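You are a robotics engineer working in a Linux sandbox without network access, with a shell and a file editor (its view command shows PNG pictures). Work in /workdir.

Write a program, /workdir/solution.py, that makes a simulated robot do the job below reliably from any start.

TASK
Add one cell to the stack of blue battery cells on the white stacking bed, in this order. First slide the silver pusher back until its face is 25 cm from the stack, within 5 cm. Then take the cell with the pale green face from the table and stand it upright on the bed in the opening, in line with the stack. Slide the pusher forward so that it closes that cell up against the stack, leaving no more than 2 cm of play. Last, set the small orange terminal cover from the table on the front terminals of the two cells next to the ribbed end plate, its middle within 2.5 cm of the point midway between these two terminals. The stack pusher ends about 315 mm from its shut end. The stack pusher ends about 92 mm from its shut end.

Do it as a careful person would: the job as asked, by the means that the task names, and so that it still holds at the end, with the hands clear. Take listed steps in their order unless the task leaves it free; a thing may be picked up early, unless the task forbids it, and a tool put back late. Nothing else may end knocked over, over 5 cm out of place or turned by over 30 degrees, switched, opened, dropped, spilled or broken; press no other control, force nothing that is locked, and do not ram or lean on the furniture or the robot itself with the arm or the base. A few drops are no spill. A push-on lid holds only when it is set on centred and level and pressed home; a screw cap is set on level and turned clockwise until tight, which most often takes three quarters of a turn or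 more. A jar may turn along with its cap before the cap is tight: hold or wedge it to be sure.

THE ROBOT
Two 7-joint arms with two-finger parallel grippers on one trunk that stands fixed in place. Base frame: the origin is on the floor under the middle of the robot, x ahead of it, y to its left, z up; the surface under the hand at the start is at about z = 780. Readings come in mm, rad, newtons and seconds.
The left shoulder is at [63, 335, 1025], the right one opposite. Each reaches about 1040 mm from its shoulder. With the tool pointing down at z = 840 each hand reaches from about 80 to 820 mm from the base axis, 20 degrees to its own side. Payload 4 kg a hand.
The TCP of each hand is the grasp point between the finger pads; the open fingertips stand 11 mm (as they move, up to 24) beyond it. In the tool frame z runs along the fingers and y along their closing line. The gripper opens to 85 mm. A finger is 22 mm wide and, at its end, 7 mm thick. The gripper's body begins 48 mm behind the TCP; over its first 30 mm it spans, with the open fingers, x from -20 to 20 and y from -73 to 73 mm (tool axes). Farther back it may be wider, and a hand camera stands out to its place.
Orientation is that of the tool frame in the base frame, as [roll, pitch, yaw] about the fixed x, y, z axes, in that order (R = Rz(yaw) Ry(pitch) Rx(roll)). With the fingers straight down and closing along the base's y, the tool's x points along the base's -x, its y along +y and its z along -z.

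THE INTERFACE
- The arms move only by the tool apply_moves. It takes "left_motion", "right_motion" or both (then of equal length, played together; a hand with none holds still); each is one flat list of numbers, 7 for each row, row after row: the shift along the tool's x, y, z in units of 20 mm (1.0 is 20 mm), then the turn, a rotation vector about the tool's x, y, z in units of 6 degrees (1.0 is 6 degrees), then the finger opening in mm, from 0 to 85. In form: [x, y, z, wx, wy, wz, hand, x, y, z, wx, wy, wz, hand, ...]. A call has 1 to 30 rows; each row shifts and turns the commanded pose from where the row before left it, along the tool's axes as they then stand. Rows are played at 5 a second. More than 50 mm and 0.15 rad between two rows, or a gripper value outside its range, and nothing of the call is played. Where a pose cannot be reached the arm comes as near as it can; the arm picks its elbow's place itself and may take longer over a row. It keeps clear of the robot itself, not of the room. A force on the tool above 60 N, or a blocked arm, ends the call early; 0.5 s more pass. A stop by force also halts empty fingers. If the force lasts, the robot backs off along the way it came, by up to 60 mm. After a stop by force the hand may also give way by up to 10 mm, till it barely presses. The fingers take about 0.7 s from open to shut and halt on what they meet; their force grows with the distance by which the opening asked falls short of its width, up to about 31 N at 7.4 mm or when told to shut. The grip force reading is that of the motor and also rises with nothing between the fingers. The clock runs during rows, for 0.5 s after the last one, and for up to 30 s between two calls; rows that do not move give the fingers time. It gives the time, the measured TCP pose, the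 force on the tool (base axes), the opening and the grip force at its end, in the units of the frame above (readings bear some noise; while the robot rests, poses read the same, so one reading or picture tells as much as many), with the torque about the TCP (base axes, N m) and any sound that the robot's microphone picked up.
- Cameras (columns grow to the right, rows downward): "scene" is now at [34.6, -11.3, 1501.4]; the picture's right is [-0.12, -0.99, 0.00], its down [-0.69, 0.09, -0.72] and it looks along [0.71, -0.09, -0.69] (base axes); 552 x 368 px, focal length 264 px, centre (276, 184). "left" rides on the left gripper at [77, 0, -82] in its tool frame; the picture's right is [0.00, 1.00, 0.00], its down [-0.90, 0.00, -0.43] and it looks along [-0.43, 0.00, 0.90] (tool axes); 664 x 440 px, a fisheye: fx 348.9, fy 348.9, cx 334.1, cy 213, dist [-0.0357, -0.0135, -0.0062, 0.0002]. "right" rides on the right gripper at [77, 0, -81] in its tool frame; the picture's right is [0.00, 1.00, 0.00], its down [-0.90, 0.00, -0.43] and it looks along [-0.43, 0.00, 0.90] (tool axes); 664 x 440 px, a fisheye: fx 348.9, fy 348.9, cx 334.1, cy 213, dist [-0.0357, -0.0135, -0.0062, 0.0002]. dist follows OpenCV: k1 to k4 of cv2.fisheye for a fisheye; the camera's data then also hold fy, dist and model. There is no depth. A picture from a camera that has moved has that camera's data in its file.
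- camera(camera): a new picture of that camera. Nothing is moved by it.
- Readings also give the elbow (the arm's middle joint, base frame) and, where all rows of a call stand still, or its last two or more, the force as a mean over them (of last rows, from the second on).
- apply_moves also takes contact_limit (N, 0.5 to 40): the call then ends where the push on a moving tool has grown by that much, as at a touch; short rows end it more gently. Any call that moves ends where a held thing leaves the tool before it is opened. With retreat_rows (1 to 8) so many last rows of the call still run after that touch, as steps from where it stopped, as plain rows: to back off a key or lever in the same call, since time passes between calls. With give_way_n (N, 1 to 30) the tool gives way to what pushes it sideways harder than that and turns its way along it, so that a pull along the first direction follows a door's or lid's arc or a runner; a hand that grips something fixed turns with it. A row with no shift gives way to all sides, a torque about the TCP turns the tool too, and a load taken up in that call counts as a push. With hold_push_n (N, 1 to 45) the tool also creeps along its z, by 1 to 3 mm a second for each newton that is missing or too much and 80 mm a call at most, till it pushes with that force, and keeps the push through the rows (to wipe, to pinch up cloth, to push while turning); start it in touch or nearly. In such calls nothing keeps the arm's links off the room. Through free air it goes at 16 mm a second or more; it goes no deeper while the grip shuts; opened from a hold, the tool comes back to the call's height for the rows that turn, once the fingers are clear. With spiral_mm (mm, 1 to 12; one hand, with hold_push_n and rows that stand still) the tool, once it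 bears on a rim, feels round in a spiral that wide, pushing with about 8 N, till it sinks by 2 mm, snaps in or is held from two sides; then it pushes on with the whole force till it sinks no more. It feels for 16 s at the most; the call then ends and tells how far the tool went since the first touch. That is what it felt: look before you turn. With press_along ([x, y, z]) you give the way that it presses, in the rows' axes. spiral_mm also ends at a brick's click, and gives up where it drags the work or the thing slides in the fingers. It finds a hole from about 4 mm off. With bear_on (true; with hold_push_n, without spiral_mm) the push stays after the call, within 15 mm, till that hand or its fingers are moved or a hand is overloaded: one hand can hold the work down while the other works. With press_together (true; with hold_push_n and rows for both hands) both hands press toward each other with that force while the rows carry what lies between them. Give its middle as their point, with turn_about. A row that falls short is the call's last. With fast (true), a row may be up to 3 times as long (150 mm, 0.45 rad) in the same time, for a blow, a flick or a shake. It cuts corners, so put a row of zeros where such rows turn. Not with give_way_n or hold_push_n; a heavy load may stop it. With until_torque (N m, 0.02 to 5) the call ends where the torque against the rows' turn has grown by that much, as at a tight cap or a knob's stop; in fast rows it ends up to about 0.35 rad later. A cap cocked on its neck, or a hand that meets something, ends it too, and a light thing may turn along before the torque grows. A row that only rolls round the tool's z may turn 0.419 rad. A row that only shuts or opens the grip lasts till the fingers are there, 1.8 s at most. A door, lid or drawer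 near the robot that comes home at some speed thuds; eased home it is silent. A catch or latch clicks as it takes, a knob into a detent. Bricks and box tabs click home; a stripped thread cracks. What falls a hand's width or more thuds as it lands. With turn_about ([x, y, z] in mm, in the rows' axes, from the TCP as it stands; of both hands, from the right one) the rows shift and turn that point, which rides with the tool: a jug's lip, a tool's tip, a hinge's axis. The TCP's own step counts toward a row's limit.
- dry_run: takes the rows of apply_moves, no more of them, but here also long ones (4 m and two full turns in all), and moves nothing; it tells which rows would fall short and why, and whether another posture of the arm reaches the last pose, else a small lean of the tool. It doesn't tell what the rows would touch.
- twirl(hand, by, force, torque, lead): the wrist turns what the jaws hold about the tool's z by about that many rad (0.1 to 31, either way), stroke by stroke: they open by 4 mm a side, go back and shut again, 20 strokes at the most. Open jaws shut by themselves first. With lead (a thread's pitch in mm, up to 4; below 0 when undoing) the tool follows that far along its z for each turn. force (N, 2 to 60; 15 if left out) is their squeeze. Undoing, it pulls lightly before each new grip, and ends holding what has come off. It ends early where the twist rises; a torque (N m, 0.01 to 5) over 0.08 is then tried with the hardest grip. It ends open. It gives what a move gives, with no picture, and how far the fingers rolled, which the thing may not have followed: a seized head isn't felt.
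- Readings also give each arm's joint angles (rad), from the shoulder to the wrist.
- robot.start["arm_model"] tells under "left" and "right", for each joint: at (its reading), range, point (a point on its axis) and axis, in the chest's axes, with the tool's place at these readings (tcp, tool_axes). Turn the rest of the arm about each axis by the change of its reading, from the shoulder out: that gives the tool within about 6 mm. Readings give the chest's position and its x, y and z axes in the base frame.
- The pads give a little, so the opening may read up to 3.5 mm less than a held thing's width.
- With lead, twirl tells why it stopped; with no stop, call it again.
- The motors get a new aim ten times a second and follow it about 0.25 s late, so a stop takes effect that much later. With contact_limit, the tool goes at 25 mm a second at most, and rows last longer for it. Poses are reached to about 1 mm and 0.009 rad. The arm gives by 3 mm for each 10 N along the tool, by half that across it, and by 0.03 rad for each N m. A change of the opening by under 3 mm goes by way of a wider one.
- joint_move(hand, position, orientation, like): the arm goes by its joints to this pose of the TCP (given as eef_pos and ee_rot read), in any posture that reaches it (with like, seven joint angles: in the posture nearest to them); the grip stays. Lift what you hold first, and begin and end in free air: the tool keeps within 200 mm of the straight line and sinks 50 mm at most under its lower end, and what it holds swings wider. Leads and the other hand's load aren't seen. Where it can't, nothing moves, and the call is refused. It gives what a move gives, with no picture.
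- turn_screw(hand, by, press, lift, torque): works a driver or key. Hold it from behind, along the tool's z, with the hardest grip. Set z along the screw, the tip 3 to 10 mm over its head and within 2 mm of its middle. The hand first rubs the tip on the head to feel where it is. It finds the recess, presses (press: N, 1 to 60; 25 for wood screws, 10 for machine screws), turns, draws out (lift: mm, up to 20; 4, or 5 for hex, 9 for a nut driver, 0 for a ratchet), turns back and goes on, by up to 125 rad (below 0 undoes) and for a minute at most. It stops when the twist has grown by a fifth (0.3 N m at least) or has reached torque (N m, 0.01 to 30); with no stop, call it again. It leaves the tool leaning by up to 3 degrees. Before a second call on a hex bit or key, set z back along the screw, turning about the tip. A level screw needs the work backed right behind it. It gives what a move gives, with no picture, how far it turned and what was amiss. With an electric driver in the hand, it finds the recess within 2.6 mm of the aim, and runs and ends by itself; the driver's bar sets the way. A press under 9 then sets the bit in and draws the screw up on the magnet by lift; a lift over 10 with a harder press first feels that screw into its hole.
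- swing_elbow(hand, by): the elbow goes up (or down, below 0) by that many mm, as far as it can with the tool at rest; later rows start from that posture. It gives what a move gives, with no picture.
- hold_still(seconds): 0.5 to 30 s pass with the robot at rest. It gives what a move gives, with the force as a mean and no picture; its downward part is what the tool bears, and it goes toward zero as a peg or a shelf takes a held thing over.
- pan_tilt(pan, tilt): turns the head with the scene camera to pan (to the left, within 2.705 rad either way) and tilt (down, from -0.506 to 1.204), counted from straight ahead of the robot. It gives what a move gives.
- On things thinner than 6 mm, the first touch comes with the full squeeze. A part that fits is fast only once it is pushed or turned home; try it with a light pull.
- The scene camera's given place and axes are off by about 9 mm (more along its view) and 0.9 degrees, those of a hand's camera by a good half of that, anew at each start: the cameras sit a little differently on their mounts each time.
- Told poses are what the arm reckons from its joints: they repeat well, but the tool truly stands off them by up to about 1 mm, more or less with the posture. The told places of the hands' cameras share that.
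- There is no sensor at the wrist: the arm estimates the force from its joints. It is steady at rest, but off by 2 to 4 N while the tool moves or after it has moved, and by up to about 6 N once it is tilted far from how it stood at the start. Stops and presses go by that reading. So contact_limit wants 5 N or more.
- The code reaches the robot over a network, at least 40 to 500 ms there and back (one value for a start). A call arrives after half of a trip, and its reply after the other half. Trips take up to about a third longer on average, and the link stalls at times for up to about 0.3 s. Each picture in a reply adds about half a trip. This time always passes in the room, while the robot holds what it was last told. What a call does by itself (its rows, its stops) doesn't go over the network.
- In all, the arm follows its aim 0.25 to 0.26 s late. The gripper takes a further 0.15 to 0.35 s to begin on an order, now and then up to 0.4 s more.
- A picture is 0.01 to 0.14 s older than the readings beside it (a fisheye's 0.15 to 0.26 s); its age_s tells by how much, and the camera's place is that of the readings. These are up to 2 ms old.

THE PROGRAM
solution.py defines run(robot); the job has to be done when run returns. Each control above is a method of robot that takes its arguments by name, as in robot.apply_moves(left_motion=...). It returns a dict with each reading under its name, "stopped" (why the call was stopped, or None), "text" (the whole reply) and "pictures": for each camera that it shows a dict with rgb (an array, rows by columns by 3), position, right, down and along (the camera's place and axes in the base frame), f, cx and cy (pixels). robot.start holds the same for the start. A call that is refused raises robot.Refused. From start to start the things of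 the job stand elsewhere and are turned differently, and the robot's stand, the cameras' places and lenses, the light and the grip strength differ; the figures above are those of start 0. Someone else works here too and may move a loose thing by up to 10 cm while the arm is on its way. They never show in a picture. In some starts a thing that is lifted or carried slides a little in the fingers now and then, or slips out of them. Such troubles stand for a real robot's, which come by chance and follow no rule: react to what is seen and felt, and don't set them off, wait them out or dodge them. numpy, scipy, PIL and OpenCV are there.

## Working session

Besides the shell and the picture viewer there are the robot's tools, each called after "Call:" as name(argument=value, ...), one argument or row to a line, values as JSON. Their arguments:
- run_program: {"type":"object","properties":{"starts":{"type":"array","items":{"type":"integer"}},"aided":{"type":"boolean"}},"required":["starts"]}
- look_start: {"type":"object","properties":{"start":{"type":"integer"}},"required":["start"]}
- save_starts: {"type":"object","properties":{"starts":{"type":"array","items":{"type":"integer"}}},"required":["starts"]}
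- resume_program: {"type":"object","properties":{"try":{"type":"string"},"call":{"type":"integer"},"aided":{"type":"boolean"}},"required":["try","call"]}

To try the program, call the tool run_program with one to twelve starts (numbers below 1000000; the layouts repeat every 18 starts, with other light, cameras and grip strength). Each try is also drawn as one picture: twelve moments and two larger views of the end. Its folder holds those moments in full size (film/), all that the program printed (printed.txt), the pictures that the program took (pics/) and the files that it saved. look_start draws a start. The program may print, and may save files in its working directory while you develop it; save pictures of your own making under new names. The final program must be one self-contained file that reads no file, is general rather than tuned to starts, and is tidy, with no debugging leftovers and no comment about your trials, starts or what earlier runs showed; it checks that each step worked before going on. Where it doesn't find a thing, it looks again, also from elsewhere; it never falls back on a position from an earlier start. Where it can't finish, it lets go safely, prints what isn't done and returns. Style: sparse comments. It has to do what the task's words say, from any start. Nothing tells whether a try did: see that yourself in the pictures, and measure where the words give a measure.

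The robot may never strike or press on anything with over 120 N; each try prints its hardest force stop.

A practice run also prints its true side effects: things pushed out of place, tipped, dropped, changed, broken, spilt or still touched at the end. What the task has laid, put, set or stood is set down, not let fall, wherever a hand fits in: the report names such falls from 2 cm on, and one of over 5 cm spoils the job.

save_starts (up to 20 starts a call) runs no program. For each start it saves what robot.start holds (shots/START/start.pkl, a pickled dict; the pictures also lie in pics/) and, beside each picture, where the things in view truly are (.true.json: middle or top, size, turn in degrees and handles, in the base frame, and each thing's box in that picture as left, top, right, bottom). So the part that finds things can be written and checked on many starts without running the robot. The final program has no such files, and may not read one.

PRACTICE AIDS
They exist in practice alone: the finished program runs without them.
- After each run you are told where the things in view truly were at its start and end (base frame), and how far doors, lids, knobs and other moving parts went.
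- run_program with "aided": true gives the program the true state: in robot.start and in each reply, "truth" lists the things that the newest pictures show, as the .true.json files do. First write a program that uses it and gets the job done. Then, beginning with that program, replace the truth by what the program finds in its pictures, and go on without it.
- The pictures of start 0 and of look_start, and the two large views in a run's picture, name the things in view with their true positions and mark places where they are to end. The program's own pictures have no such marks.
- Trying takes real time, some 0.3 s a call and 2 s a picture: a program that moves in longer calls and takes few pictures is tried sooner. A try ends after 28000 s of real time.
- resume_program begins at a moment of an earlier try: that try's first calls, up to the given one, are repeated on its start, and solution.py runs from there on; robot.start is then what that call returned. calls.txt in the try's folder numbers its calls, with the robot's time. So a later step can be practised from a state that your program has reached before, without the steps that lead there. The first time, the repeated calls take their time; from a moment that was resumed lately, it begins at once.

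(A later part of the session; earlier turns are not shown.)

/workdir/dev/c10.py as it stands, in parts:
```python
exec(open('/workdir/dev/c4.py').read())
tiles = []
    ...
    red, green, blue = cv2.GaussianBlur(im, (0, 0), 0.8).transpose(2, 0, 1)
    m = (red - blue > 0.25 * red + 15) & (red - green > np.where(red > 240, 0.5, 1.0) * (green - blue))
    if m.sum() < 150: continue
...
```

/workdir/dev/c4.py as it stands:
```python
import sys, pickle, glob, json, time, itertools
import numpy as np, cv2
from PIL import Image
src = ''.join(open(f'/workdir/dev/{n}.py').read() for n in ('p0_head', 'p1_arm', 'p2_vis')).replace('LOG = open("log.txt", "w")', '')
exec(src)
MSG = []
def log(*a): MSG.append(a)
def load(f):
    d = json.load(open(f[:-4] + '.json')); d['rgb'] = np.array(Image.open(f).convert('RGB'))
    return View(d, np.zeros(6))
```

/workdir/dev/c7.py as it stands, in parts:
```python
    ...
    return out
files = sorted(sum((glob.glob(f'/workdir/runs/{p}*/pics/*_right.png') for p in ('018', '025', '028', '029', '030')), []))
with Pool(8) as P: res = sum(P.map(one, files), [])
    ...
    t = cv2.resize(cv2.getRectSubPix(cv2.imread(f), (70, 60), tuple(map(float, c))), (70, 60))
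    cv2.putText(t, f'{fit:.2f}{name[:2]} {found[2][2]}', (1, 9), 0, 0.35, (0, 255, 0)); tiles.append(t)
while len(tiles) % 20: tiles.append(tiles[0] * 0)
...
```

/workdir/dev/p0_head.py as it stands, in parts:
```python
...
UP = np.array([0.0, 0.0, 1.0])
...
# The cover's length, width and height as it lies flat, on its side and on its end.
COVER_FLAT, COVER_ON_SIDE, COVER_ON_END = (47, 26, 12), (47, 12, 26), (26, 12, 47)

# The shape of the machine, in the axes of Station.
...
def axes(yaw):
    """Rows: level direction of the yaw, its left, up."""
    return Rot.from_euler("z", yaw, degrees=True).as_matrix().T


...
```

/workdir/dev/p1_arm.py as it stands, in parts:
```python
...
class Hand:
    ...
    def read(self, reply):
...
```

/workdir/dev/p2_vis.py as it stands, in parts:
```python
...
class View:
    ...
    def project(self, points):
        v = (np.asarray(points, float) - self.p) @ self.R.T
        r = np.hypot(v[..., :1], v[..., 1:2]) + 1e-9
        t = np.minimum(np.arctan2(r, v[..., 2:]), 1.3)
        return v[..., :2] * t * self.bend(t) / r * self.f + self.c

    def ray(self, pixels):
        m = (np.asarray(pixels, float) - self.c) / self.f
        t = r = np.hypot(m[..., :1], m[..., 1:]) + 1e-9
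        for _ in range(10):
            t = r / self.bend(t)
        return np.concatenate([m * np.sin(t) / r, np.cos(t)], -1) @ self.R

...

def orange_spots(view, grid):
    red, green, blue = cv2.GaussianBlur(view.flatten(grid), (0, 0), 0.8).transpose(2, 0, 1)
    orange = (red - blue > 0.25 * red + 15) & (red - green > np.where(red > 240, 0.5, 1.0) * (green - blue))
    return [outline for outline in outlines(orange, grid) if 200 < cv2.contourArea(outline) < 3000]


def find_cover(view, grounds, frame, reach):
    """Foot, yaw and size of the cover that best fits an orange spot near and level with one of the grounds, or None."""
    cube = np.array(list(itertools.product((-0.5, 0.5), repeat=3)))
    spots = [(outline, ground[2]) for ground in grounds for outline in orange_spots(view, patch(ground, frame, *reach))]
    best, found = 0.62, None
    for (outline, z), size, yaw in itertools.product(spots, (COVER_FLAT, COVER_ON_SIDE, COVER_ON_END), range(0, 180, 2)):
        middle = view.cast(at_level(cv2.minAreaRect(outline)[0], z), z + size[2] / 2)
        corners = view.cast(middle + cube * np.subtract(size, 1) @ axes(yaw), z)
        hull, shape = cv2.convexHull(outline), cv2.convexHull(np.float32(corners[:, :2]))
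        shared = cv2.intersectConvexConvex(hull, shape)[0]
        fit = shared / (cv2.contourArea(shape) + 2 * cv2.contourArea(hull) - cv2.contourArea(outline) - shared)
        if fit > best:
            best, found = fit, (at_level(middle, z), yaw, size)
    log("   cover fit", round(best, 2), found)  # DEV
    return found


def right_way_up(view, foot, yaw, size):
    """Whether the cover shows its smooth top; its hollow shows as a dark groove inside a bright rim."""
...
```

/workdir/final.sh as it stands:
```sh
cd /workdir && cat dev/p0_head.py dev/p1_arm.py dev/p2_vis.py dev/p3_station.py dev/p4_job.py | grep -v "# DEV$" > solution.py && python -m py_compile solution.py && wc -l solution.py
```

View /tmp/cu.png

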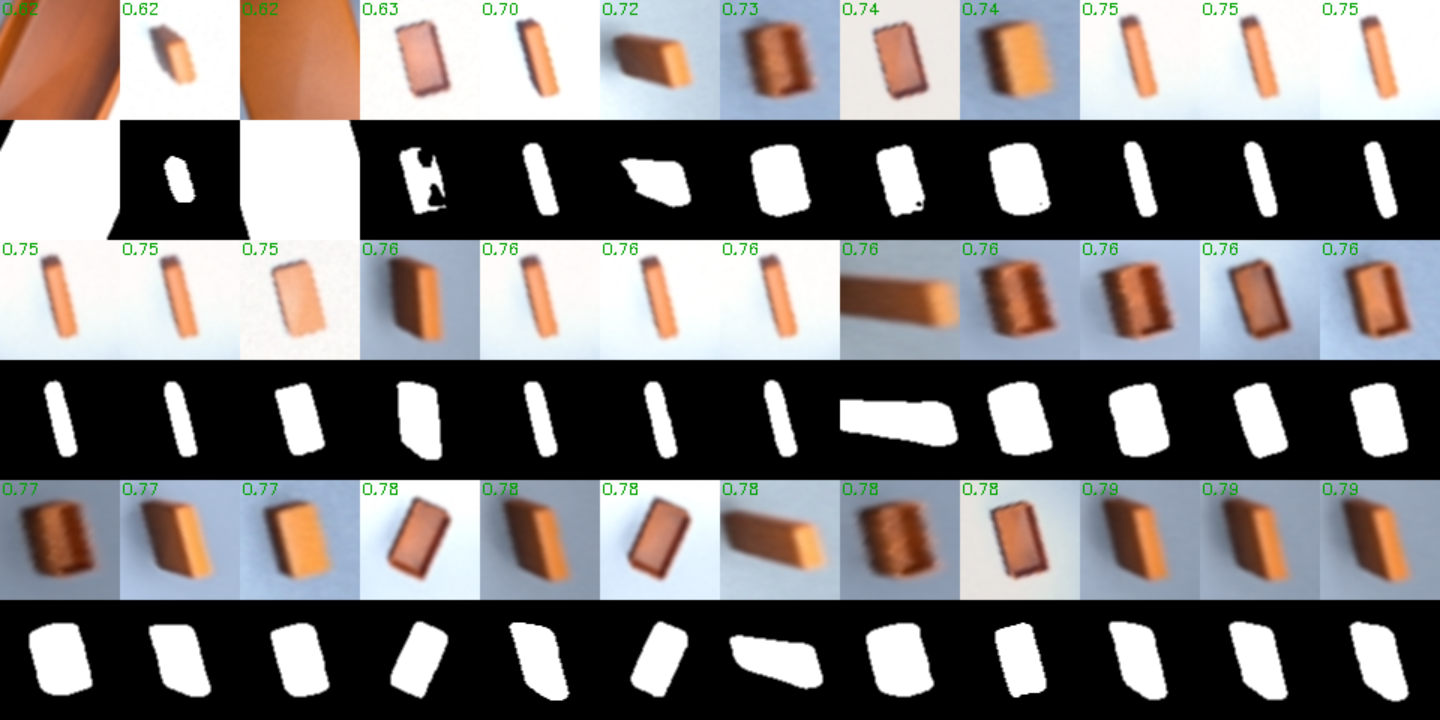

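```bash
cd /workdir; cat > dev/c11.py <<'EOF'
exec(open('/workdir/dev/c4.py').read())
from multiprocessing import Pool
base = src[src.index('def orange_spots('):src.index('def find_cover(')]
files = sorted(sum((glob.glob(f'/workdir/runs/{p}*/pics/*_right.png') for p in ('013', '018', '025', '028', '030', '031', '032', '033')), []))
def one(f):
    v = load(f); out = []
    if v.R[2, 2] > -0.8: return out
    for name, gs in (('table', [[380, -200, 780]]), ('table', [[380, 80, 780]]), ('table', [[380, -430, 780]]), ('table', [[380, 350, 780]]), ('mach', [[750, -146, z] for z in (970, 903, 875)]), ('mach', [[900, -146, z] for z in (970, 903, 875)])):
        gs = np.array(gs, float); d = gs[0] - v.p
        if d @ v.R[2] < 0.93 * np.linalg.norm(d) or not 200 < np.linalg.norm(d) < 520: continue
        MSG.clear(); found = find_cover(v, gs, axes(0), (230, 280))
        if found is not None: out.append((MSG[0][1], name, f, found, v.project(found[0] + 6 * UP)))
    return out
for k, rule in enumerate(('0.25 * red + 15', '0.2 * red + 12', '0.15 * red + 12')):
    exec(base.replace('0.25 * red + 15', rule))
    with Pool(8) as P: res = sum(P.map(one, files), [])
    res.sort(key=lambda r: r[0])
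    print(rule, len(res), np.percentile([r[0] for r in res], [1, 5, 10, 50]).round(2).tolist())
    tiles = []
    for fit, name, f, found, c in res[:40]:
        t = cv2.getRectSubPix(cv2.imread(f), (70, 60), tuple(map(float, c)))
        cv2.putText(t, f'{fit:.2f}{name[:2]} {found[2][2]}', (1, 9), 0, 0.35, (0, 200, 0)); tiles.append(t)
    cv2.imwrite(f'/tmp/r{k}.png', np.vstack([np.hstack(tiles[i:i + 20]) for i in (0, 20)] + [np.zeros((8, 1400, 3), np.uint8)]))
cv2.imwrite('/tmp/cu.png', np.vstack([cv2.imread(f'/tmp/r{k}.png') for k in range(3)]))
EOF
time python dev/c11.py
```

```text
0.25 * red + 15 298 [0.64, 0.75, 0.78, 0.87]
0.2 * red + 12 298 [0.67, 0.81, 0.82, 0.9]
0.15 * red + 12 299 [0.68, 0.81, 0.84, 0.91]
real	2m31.305s
user	3m54.267s
sys	0m53.056s
```

View /tmp/cu.png

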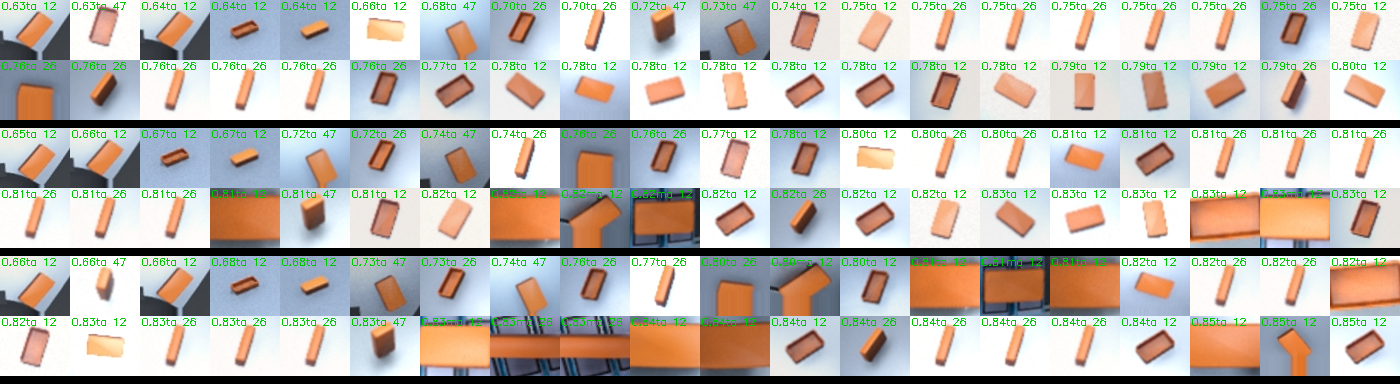

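```bash
cd /workdir; sed -i 's/0.25 \* red + 15/0.17 * red + 12/' dev/p2_vis.py; python dev/c1.py; cat > dev/c12.py <<'EOF'
exec(open('/workdir/dev/c4.py').read())
res = []
for f, st, c in pickle.load(open('/workdir/dev/closeups.pkl', 'rb')):
    if st[4] > 6000: continue
    v = load(f); r = v.ray(c)
    if v.R[2, 2] > -0.9: continue
    zs = (780,) if v.p[0] < 620 else (973, 903)
    MSG.clear()
    found = find_cover(v, [v.p + r * (z - v.p[2]) / r[2] for z in zs], axes(0), (60, 60))
    if found is None: continue
    ok = right_way_up(v, *found)
    res.append((f[5:], MSG[0][1], found[2], float(np.mean(MSG[1][1:])), ok))
up = [r for r in res if r[4]]
print(len(res), 'upright', len(up), 'max groove', max(r[3] for r in up), 'min fit', min(r[1] for r in up))
for r in res:
    if not r[4]: print(r[0], r[1], r[2], round(r[3], 2))
EOF
python dev/c12.py; sh final.sh; awk 'length>120{print FILENAME": "FNR": "length}' solution.py; python - <<'EOF'
import ast, re
s = open('/workdir/solution.py').read()
t = ast.parse(s)
names = [n.name for n in ast.walk(t) if isinstance(n, (ast.FunctionDef, ast.ClassDef))] + [x.id for n in t.body if isinstance(n, ast.Assign) for tt in n.targets for x in ast.walk(tt) if isinstance(x, ast.Name)]
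print('unused', [n for n in names if len(re.findall(r'\b' + n + r'\b', s)) < 2])
import builtins
stored = {n.id for n in ast.walk(t) if isinstance(n, ast.Name) and isinstance(n.ctx, ast.Store)} | set(names) | {a.arg for a in ast.walk(t) if isinstance(a, ast.arg)} | set(dir(builtins)) | {'np', 'cv2', 'itertools', 'Rot', 'least_squares', 'why'}
print('undefined', {n.id for n in ast.walk(t) if isinstance(n, ast.Name)} - stored)
EOF
sed -n '/^def orange_spots/,/^# ----.*the stack/p; /^# -----.* the cover/,$p' solution.py
```

```text
311
201 upright 167 max groove 0.027499999850988388 min fit 0.8
030_start121/pics/211_right.png 0.92 (47, 26, 12) 0.29
030_start121/pics/235_right.png 0.91 (47, 26, 12) 0.33
030_start121/pics/251_right.png 0.94 (47, 26, 12) 0.21
031_start121/pics/250_right.png 0.91 (47, 26, 12) 0.28
031_start121/pics/276_right.png 0.88 (47, 12, 26) 0.0
031_start121/pics/313_right.png 0.88 (47, 12, 26) 0.0
031_start121/pics/350_right.png 0.88 (47, 12, 26) 0.0
031_start121/pics/387_right.png 0.87 (47, 12, 26) 0.0
031_start121/pics/424_right.png 0.88 (47, 12, 26) 0.01
031_start121/pics/460_right.png 0.88 (47, 12, 26) 0.0
031_start121/pics/468_right.png 0.74 (47, 12, 26) 0.0
031_start121/pics/497_right.png 0.87 (47, 12, 26) 0.0
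031_start121/pics/533_right.png 0.88 (47, 12, 26) 0.01
031_start121/pics/569_right.png 0.88 (47, 12, 26) 0.0
032_start121/pics/251_right.png 0.91 (47, 26, 12) 0.28
032_start121/pics/297_right.png 0.93 (47, 26, 12) 0.29
032_start121/pics/338_right.png 0.91 (47, 26, 12) 0.33
032_start121/pics/346_right.png 0.9 (47, 26, 12) 0.34
032_start121/pics/374_right.png 0.92 (47, 26, 12) 0.28
033_start0/pics/539_right.png 0.78 (26, 12, 47) 0.0
033_start0/pics/590_right.png 0.82 (47, 26, 12) 0.28
033_start1/pics/224_right.png 0.84 (47, 12, 26) 0.0
033_start1/pics/234_right.png 0.75 (47, 12, 26) 0.01
033_start1/pics/275_right.png 0.88 (47, 12, 26) 0.11
033_start1/pics/282_right.png 0.86 (47, 12, 26) 0.01
033_start1/pics/308_right.png 0.87 (47, 26, 12) 0.28
033_start15/pics/265_right.png 0.91 (47, 26, 12) 0.35
033_start15/pics/296_right.png 0.92 (47, 26, 12) 0.32
033_start16/pics/248_right.png 0.87 (47, 12, 26) 0.01
033_start16/pics/299_right.png 0.91 (47, 26, 12) 0.31
033_start16/pics/330_right.png 0.92 (47, 26, 12) 0.3
033_start17/pics/246_right.png 0.92 (47, 26, 12) 0.29
033_start17/pics/266_right.png 0.91 (47, 26, 12) 0.33
033_start4/pics/264_right.png 0.92 (47, 26, 12) 0.31
984 solution.py
solution.py: 458: 121
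unused ['run']
undefined set()
def orange_spots(view, grid):
    red, green, blue = cv2.GaussianBlur(view.flatten(grid), (0, 0), 0.8).transpose(2, 0, 1)
    orange = (red - blue > 0.17 * red + 12) & (red - green > np.where(red > 240, 0.5, 1.0) * (green - blue))
    return [outline for outline in outlines(orange, grid) if 200 < cv2.contourArea(outline) < 3000]


def find_cover(view, grounds, frame, reach):
    """Foot, yaw and size of the cover that best fits an orange spot near and level with one of the grounds, or None."""
    cube = np.array(list(itertools.product((-0.5, 0.5), repeat=3)))
    spots = [(outline, ground[2]) for ground in grounds for outline in orange_spots(view, patch(ground, frame, *reach))]
    best, found = 0.62, None
    for (outline, z), size, yaw in itertools.product(spots, (COVER_FLAT, COVER_ON_SIDE, COVER_ON_END), range(0, 180, 2)):
        middle = view.cast(at_level(cv2.minAreaRect(outline)[0], z), z + size[2] / 2)
        corners = view.cast(middle + cube * np.subtract(size, 1) @ axes(yaw), z)
        hull, shape = cv2.convexHull(outline), cv2.convexHull(np.float32(corners[:, :2]))
        shared = cv2.intersectConvexConvex(hull, shape)[0]
        fit = shared / (cv2.contourArea(shape) + 2 * cv2.contourArea(hull) - cv2.contourArea(outline) - shared)
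        if fit > best:
            best, found = fit, (at_level(middle, z), yaw, size)
    return found


def right_way_up(view, foot, yaw, size):
    """Whether the cover shows its smooth top; its hollow shows as a dark groove inside a bright rim."""
    red, _, blue = view.flatten(patch(foot + size[2] * UP, axes(yaw), 28, 18, step=0.5)).transpose(2, 0, 1)
    shade, grooves = np.minimum(red, 4 * (red - blue)), []
    for line in (shade[:, 26:47].mean(1), shade[30:83].mean(0)):
        banks = np.minimum(np.maximum.accumulate(line), np.maximum.accumulate(line[::-1])[::-1])
        grooves.append(((banks - line) / line.max())[banks > 0.5 * line.max()].max())
    return size == COVER_FLAT and np.mean(grooves) < 0.1


# ---------------------------------------------------------------- the stack and its pusher
# ---------------------------------------------------------------- the cover

def locate_cover(hand, station):
    """Foot and yaw of the cover: on the table, or where it may have come to rest on the machine."""
    table = [([at_level(station.at(-520, v, 0), TABLE)], 430, 30) for v in (-70, 210, -300, 480)]
    machine = [([station.at(u, -20, w) for w in (0, LEDGE, BED)], 300, 0) for u in (-150, 0)]
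    for grounds, distance, heading in table[:3] + machine + table[3:]:
        found = hand.search(lambda view: find_cover(view, grounds, station.frame, (230, 280)), grounds[0], heading,
                            distance, angles=((0, 18), (40, 30)))
        if found is not None:
            return found[:2]
    raise Failed("the cover was not found")


def holding_cover(foot, heading, lean):
    return foot - lean / 5 * axes(heading)[0] + (28 - lean / 15) * UP, leaning(heading, lean)


def take_cover(hand, foot, yaw):
    """Lifts the cover by its ends, from whichever side is free.

    Gives the hand's lean, the cover's size as it lay and whether it was the right way up, or None.
    """
    for lean, heading in itertools.product((30, 45), headings(yaw + 90)):
        p, R = holding_cover(foot, heading, lean)
        if not any(hand.arm.margin(q) > 0.08 for q in hand.arm.postures(p, R)):
            continue
        hand.opening = 66.0
        if not (hand.go(p + HOVER * UP, R, afresh=True) and hand.reaches((p, R))):
            continue
        view = hand.look()
        found = find_cover(view, [foot], axes(heading), (130, 130))
        if found is None or np.linalg.norm(found[0] - foot) > 20:
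            return None
        p, R = holding_cover(found[0], heading + wrap(found[1] + 90 - heading, 180), lean)
        if hand.feel(p + 70 * UP, R) and hand.feel(p, R):
            if not hand.shut_on(found[2][0]):
                return None
            hand.shift(25 * UP, step=8)
            return lean, found[2], right_way_up(view, *found)
    return None


def put_cover(hand, foot, heading, lean):
    """Carries the cover over and sets it down; tells whether it was still in the fingers."""
    p, R = holding_cover(foot, heading, lean)
    way = [(at_level(hand.aim[0], CARRY), hand.aim[1]), (at_level(p, CARRY), R), (p + 15 * UP, R)]
    if hand.width > 5:
        if hand.reaches(*way):
            hand.move(*way, step=25, turn=5)
        else:
            hand.go(*way[-1])
    held = hand.width > 5
    if held:
        set_down(hand, p, R, 7)
    hand.let_go(12)
    return held


def roll_cover(hand, foot, heading, size):
    """Rolls the cover by a quarter turn about its length; tells whether the hand held it throughout."""
    length, width, height = size
    R, Q = leaning(heading, -30), leaning(heading, 60)
    # The fingertips stay just short of both the face that it rests on and the one that it will rest on.
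    offset = [10.5 - width / 2, 0, 6.5 - height / 2] @ axes(heading) - FINGERTIP * R[:, 2]
    p, goal = foot + height / 2 * UP + offset, foot + width / 2 * UP + Q @ R.T @ offset
    way = [(p + 25 * UP, R), (goal + 25 * UP, Q), (goal + 10 * UP, Q)]
    hand.opening = length + 20.0
    if not (hand.go(at_level(p, LOW), leaning(heading, 20), afresh=True) and hand.reaches(*way)
            and hand.move((p + 50 * UP, R), step=15) and hand.feel(p, R) and hand.shut_on(length)):
        return False
    held = hand.move(*way, step=8, turn=5)
    if held:
        set_down(hand, goal, Q, 5)
    hand.let_go()
    return held


def turn_cover(hand, station, lean, size):
    """Sets the held cover on the free table and rolls it: once off its side or end, twice off its back."""
    spot, heading = at_level(station.at(*ROOM_FOR_COVER, 0), TABLE), 105
    if put_cover(hand, spot, heading, lean) and roll_cover(hand, spot, heading, size) and size == COVER_FLAT:
        roll_cover(hand, spot, heading, COVER_ON_SIDE)


def fit_cover(hand, station):
    goal = station.at(-TERMINAL_OUT, station.cells[:2].mean(), max(station.first_top, 0))

    def seated(view):
        found = find_cover(view, [goal], station.frame, (80, 80))
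        return found and np.linalg.norm(found[0] - goal) < 15 and right_way_up(view, *found)

    for _ in range(12):
        taken = take_cover(hand, *locate_cover(hand, station))
        if taken is None:
            continue
        lean, size, upright = taken
        if not upright:
            turn_cover(hand, station, lean, size)
        elif put_cover(hand, goal - [3, 3, 0] @ station.frame, station.yaw, lean):
            if hand.search(seated, goal, station.yaw, 240, angles=((0, 10), (0, 25), (25, 35), (-20, 35))):
                return
    raise Failed("the cover could not be set on the terminals")


# ---------------------------------------------------------------- the job

def park(hand, afresh=False):
    hand.go(np.array([400, 480 * hand.arm.outward, CLEAR + 80]), leaning(0, 25), afresh)


def run(robot):
    left, right = Hand(robot, "left"), Hand(robot, "right")
    to_do = ["slide the pusher back", "stand the cell on the bed", "close the cell up", "set the cover on"]
    try:
        park(left, afresh=True)
        station = survey(right)
        face = open_pusher(left, station)
        to_do.pop(0)
        park(left)
        load_cell(right, left, station)
        to_do.pop(0)
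        u, v, turn, slant, distance = WATCH
        right.go(*viewing(station.at(u, v, 0), station.yaw + turn, slant, distance))
        close_pusher(left, right, station, face)
        to_do.pop(0)
        park(left)
        fit_cover(right, station)
        print("Done.")
    except (Failed, robot.Refused) as why:
        print(f"Stopped: {why}. Not done: {', '.join(to_do)}.")
    for hand in (left, right):
        if hand.opening == 0 and hand.width > 1:
            hand.ease()
            hand.shift((TABLE + 20 - hand.p[2]) * UP, step=5, contact_limit=10)
            hand.let_go()
        park(hand)
```

```bash
cd /workdir; python - <<'EOF'
def sub(path, old, new):
    s = open(path).read(); assert s.count(old) == 1, (path, old, s.count(old)); open(path, 'w').write(s.replace(old, new))
sub('dev/p2_vis.py', "itertools.product(spots, (COVER_FLAT, COVER_ON_SIDE, COVER_ON_END), range(0, 180, 2))", "itertools.product(spots, COVER_SIZES, range(0, 180, 2))")
sub('dev/p0_head.py', "COVER_FLAT, COVER_ON_SIDE, COVER_ON_END = (47, 26, 12), (47, 12, 26), (26, 12, 47)\n", "COVER_SIZES = (47, 26, 12), (47, 12, 26), (26, 12, 47)\nCOVER_FLAT, COVER_ON_SIDE = COVER_SIZES[:2]\n")
sub('dev/p2_vis.py', "np.minimum(red, 4 * (red - blue)), []", "np.clip(4 * (red - blue), 1, red + 1), []")
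EOF
python dev/c12.py | awk 'NR==1 || /26, 12\)/' | cut -c1-80 | sort -k6 | head -30; sh final.sh; awk 'length>120{print FILENAME": "FNR": "length}' solution.py; grep -n "log(\|DEV" solution.py; md5sum solution.py
```

```text
201 upright 167 max groove 0.027499999850988388 min fit 0.8
030_start121/pics/251_right.png 0.94 (47, 26, 12) 0.21
031_start121/pics/250_right.png 0.91 (47, 26, 12) 0.28
032_start121/pics/251_right.png 0.91 (47, 26, 12) 0.28
032_start121/pics/374_right.png 0.92 (47, 26, 12) 0.28
033_start0/pics/590_right.png 0.82 (47, 26, 12) 0.28
033_start1/pics/308_right.png 0.87 (47, 26, 12) 0.28
030_start121/pics/211_right.png 0.92 (47, 26, 12) 0.29
032_start121/pics/297_right.png 0.93 (47, 26, 12) 0.29
033_start17/pics/246_right.png 0.92 (47, 26, 12) 0.29
033_start16/pics/330_right.png 0.92 (47, 26, 12) 0.3
033_start16/pics/299_right.png 0.91 (47, 26, 12) 0.31
033_start4/pics/264_right.png 0.92 (47, 26, 12) 0.31
033_start15/pics/296_right.png 0.92 (47, 26, 12) 0.32
030_start121/pics/235_right.png 0.91 (47, 26, 12) 0.33
032_start121/pics/338_right.png 0.91 (47, 26, 12) 0.33
033_start17/pics/266_right.png 0.91 (47, 26, 12) 0.33
032_start121/pics/346_right.png 0.9 (47, 26, 12) 0.34
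033_start15/pics/265_right.png 0.91 (47, 26, 12) 0.35
985 solution.py
5800b42037d0ccf7a90758fbb7525bf8  solution.py
```

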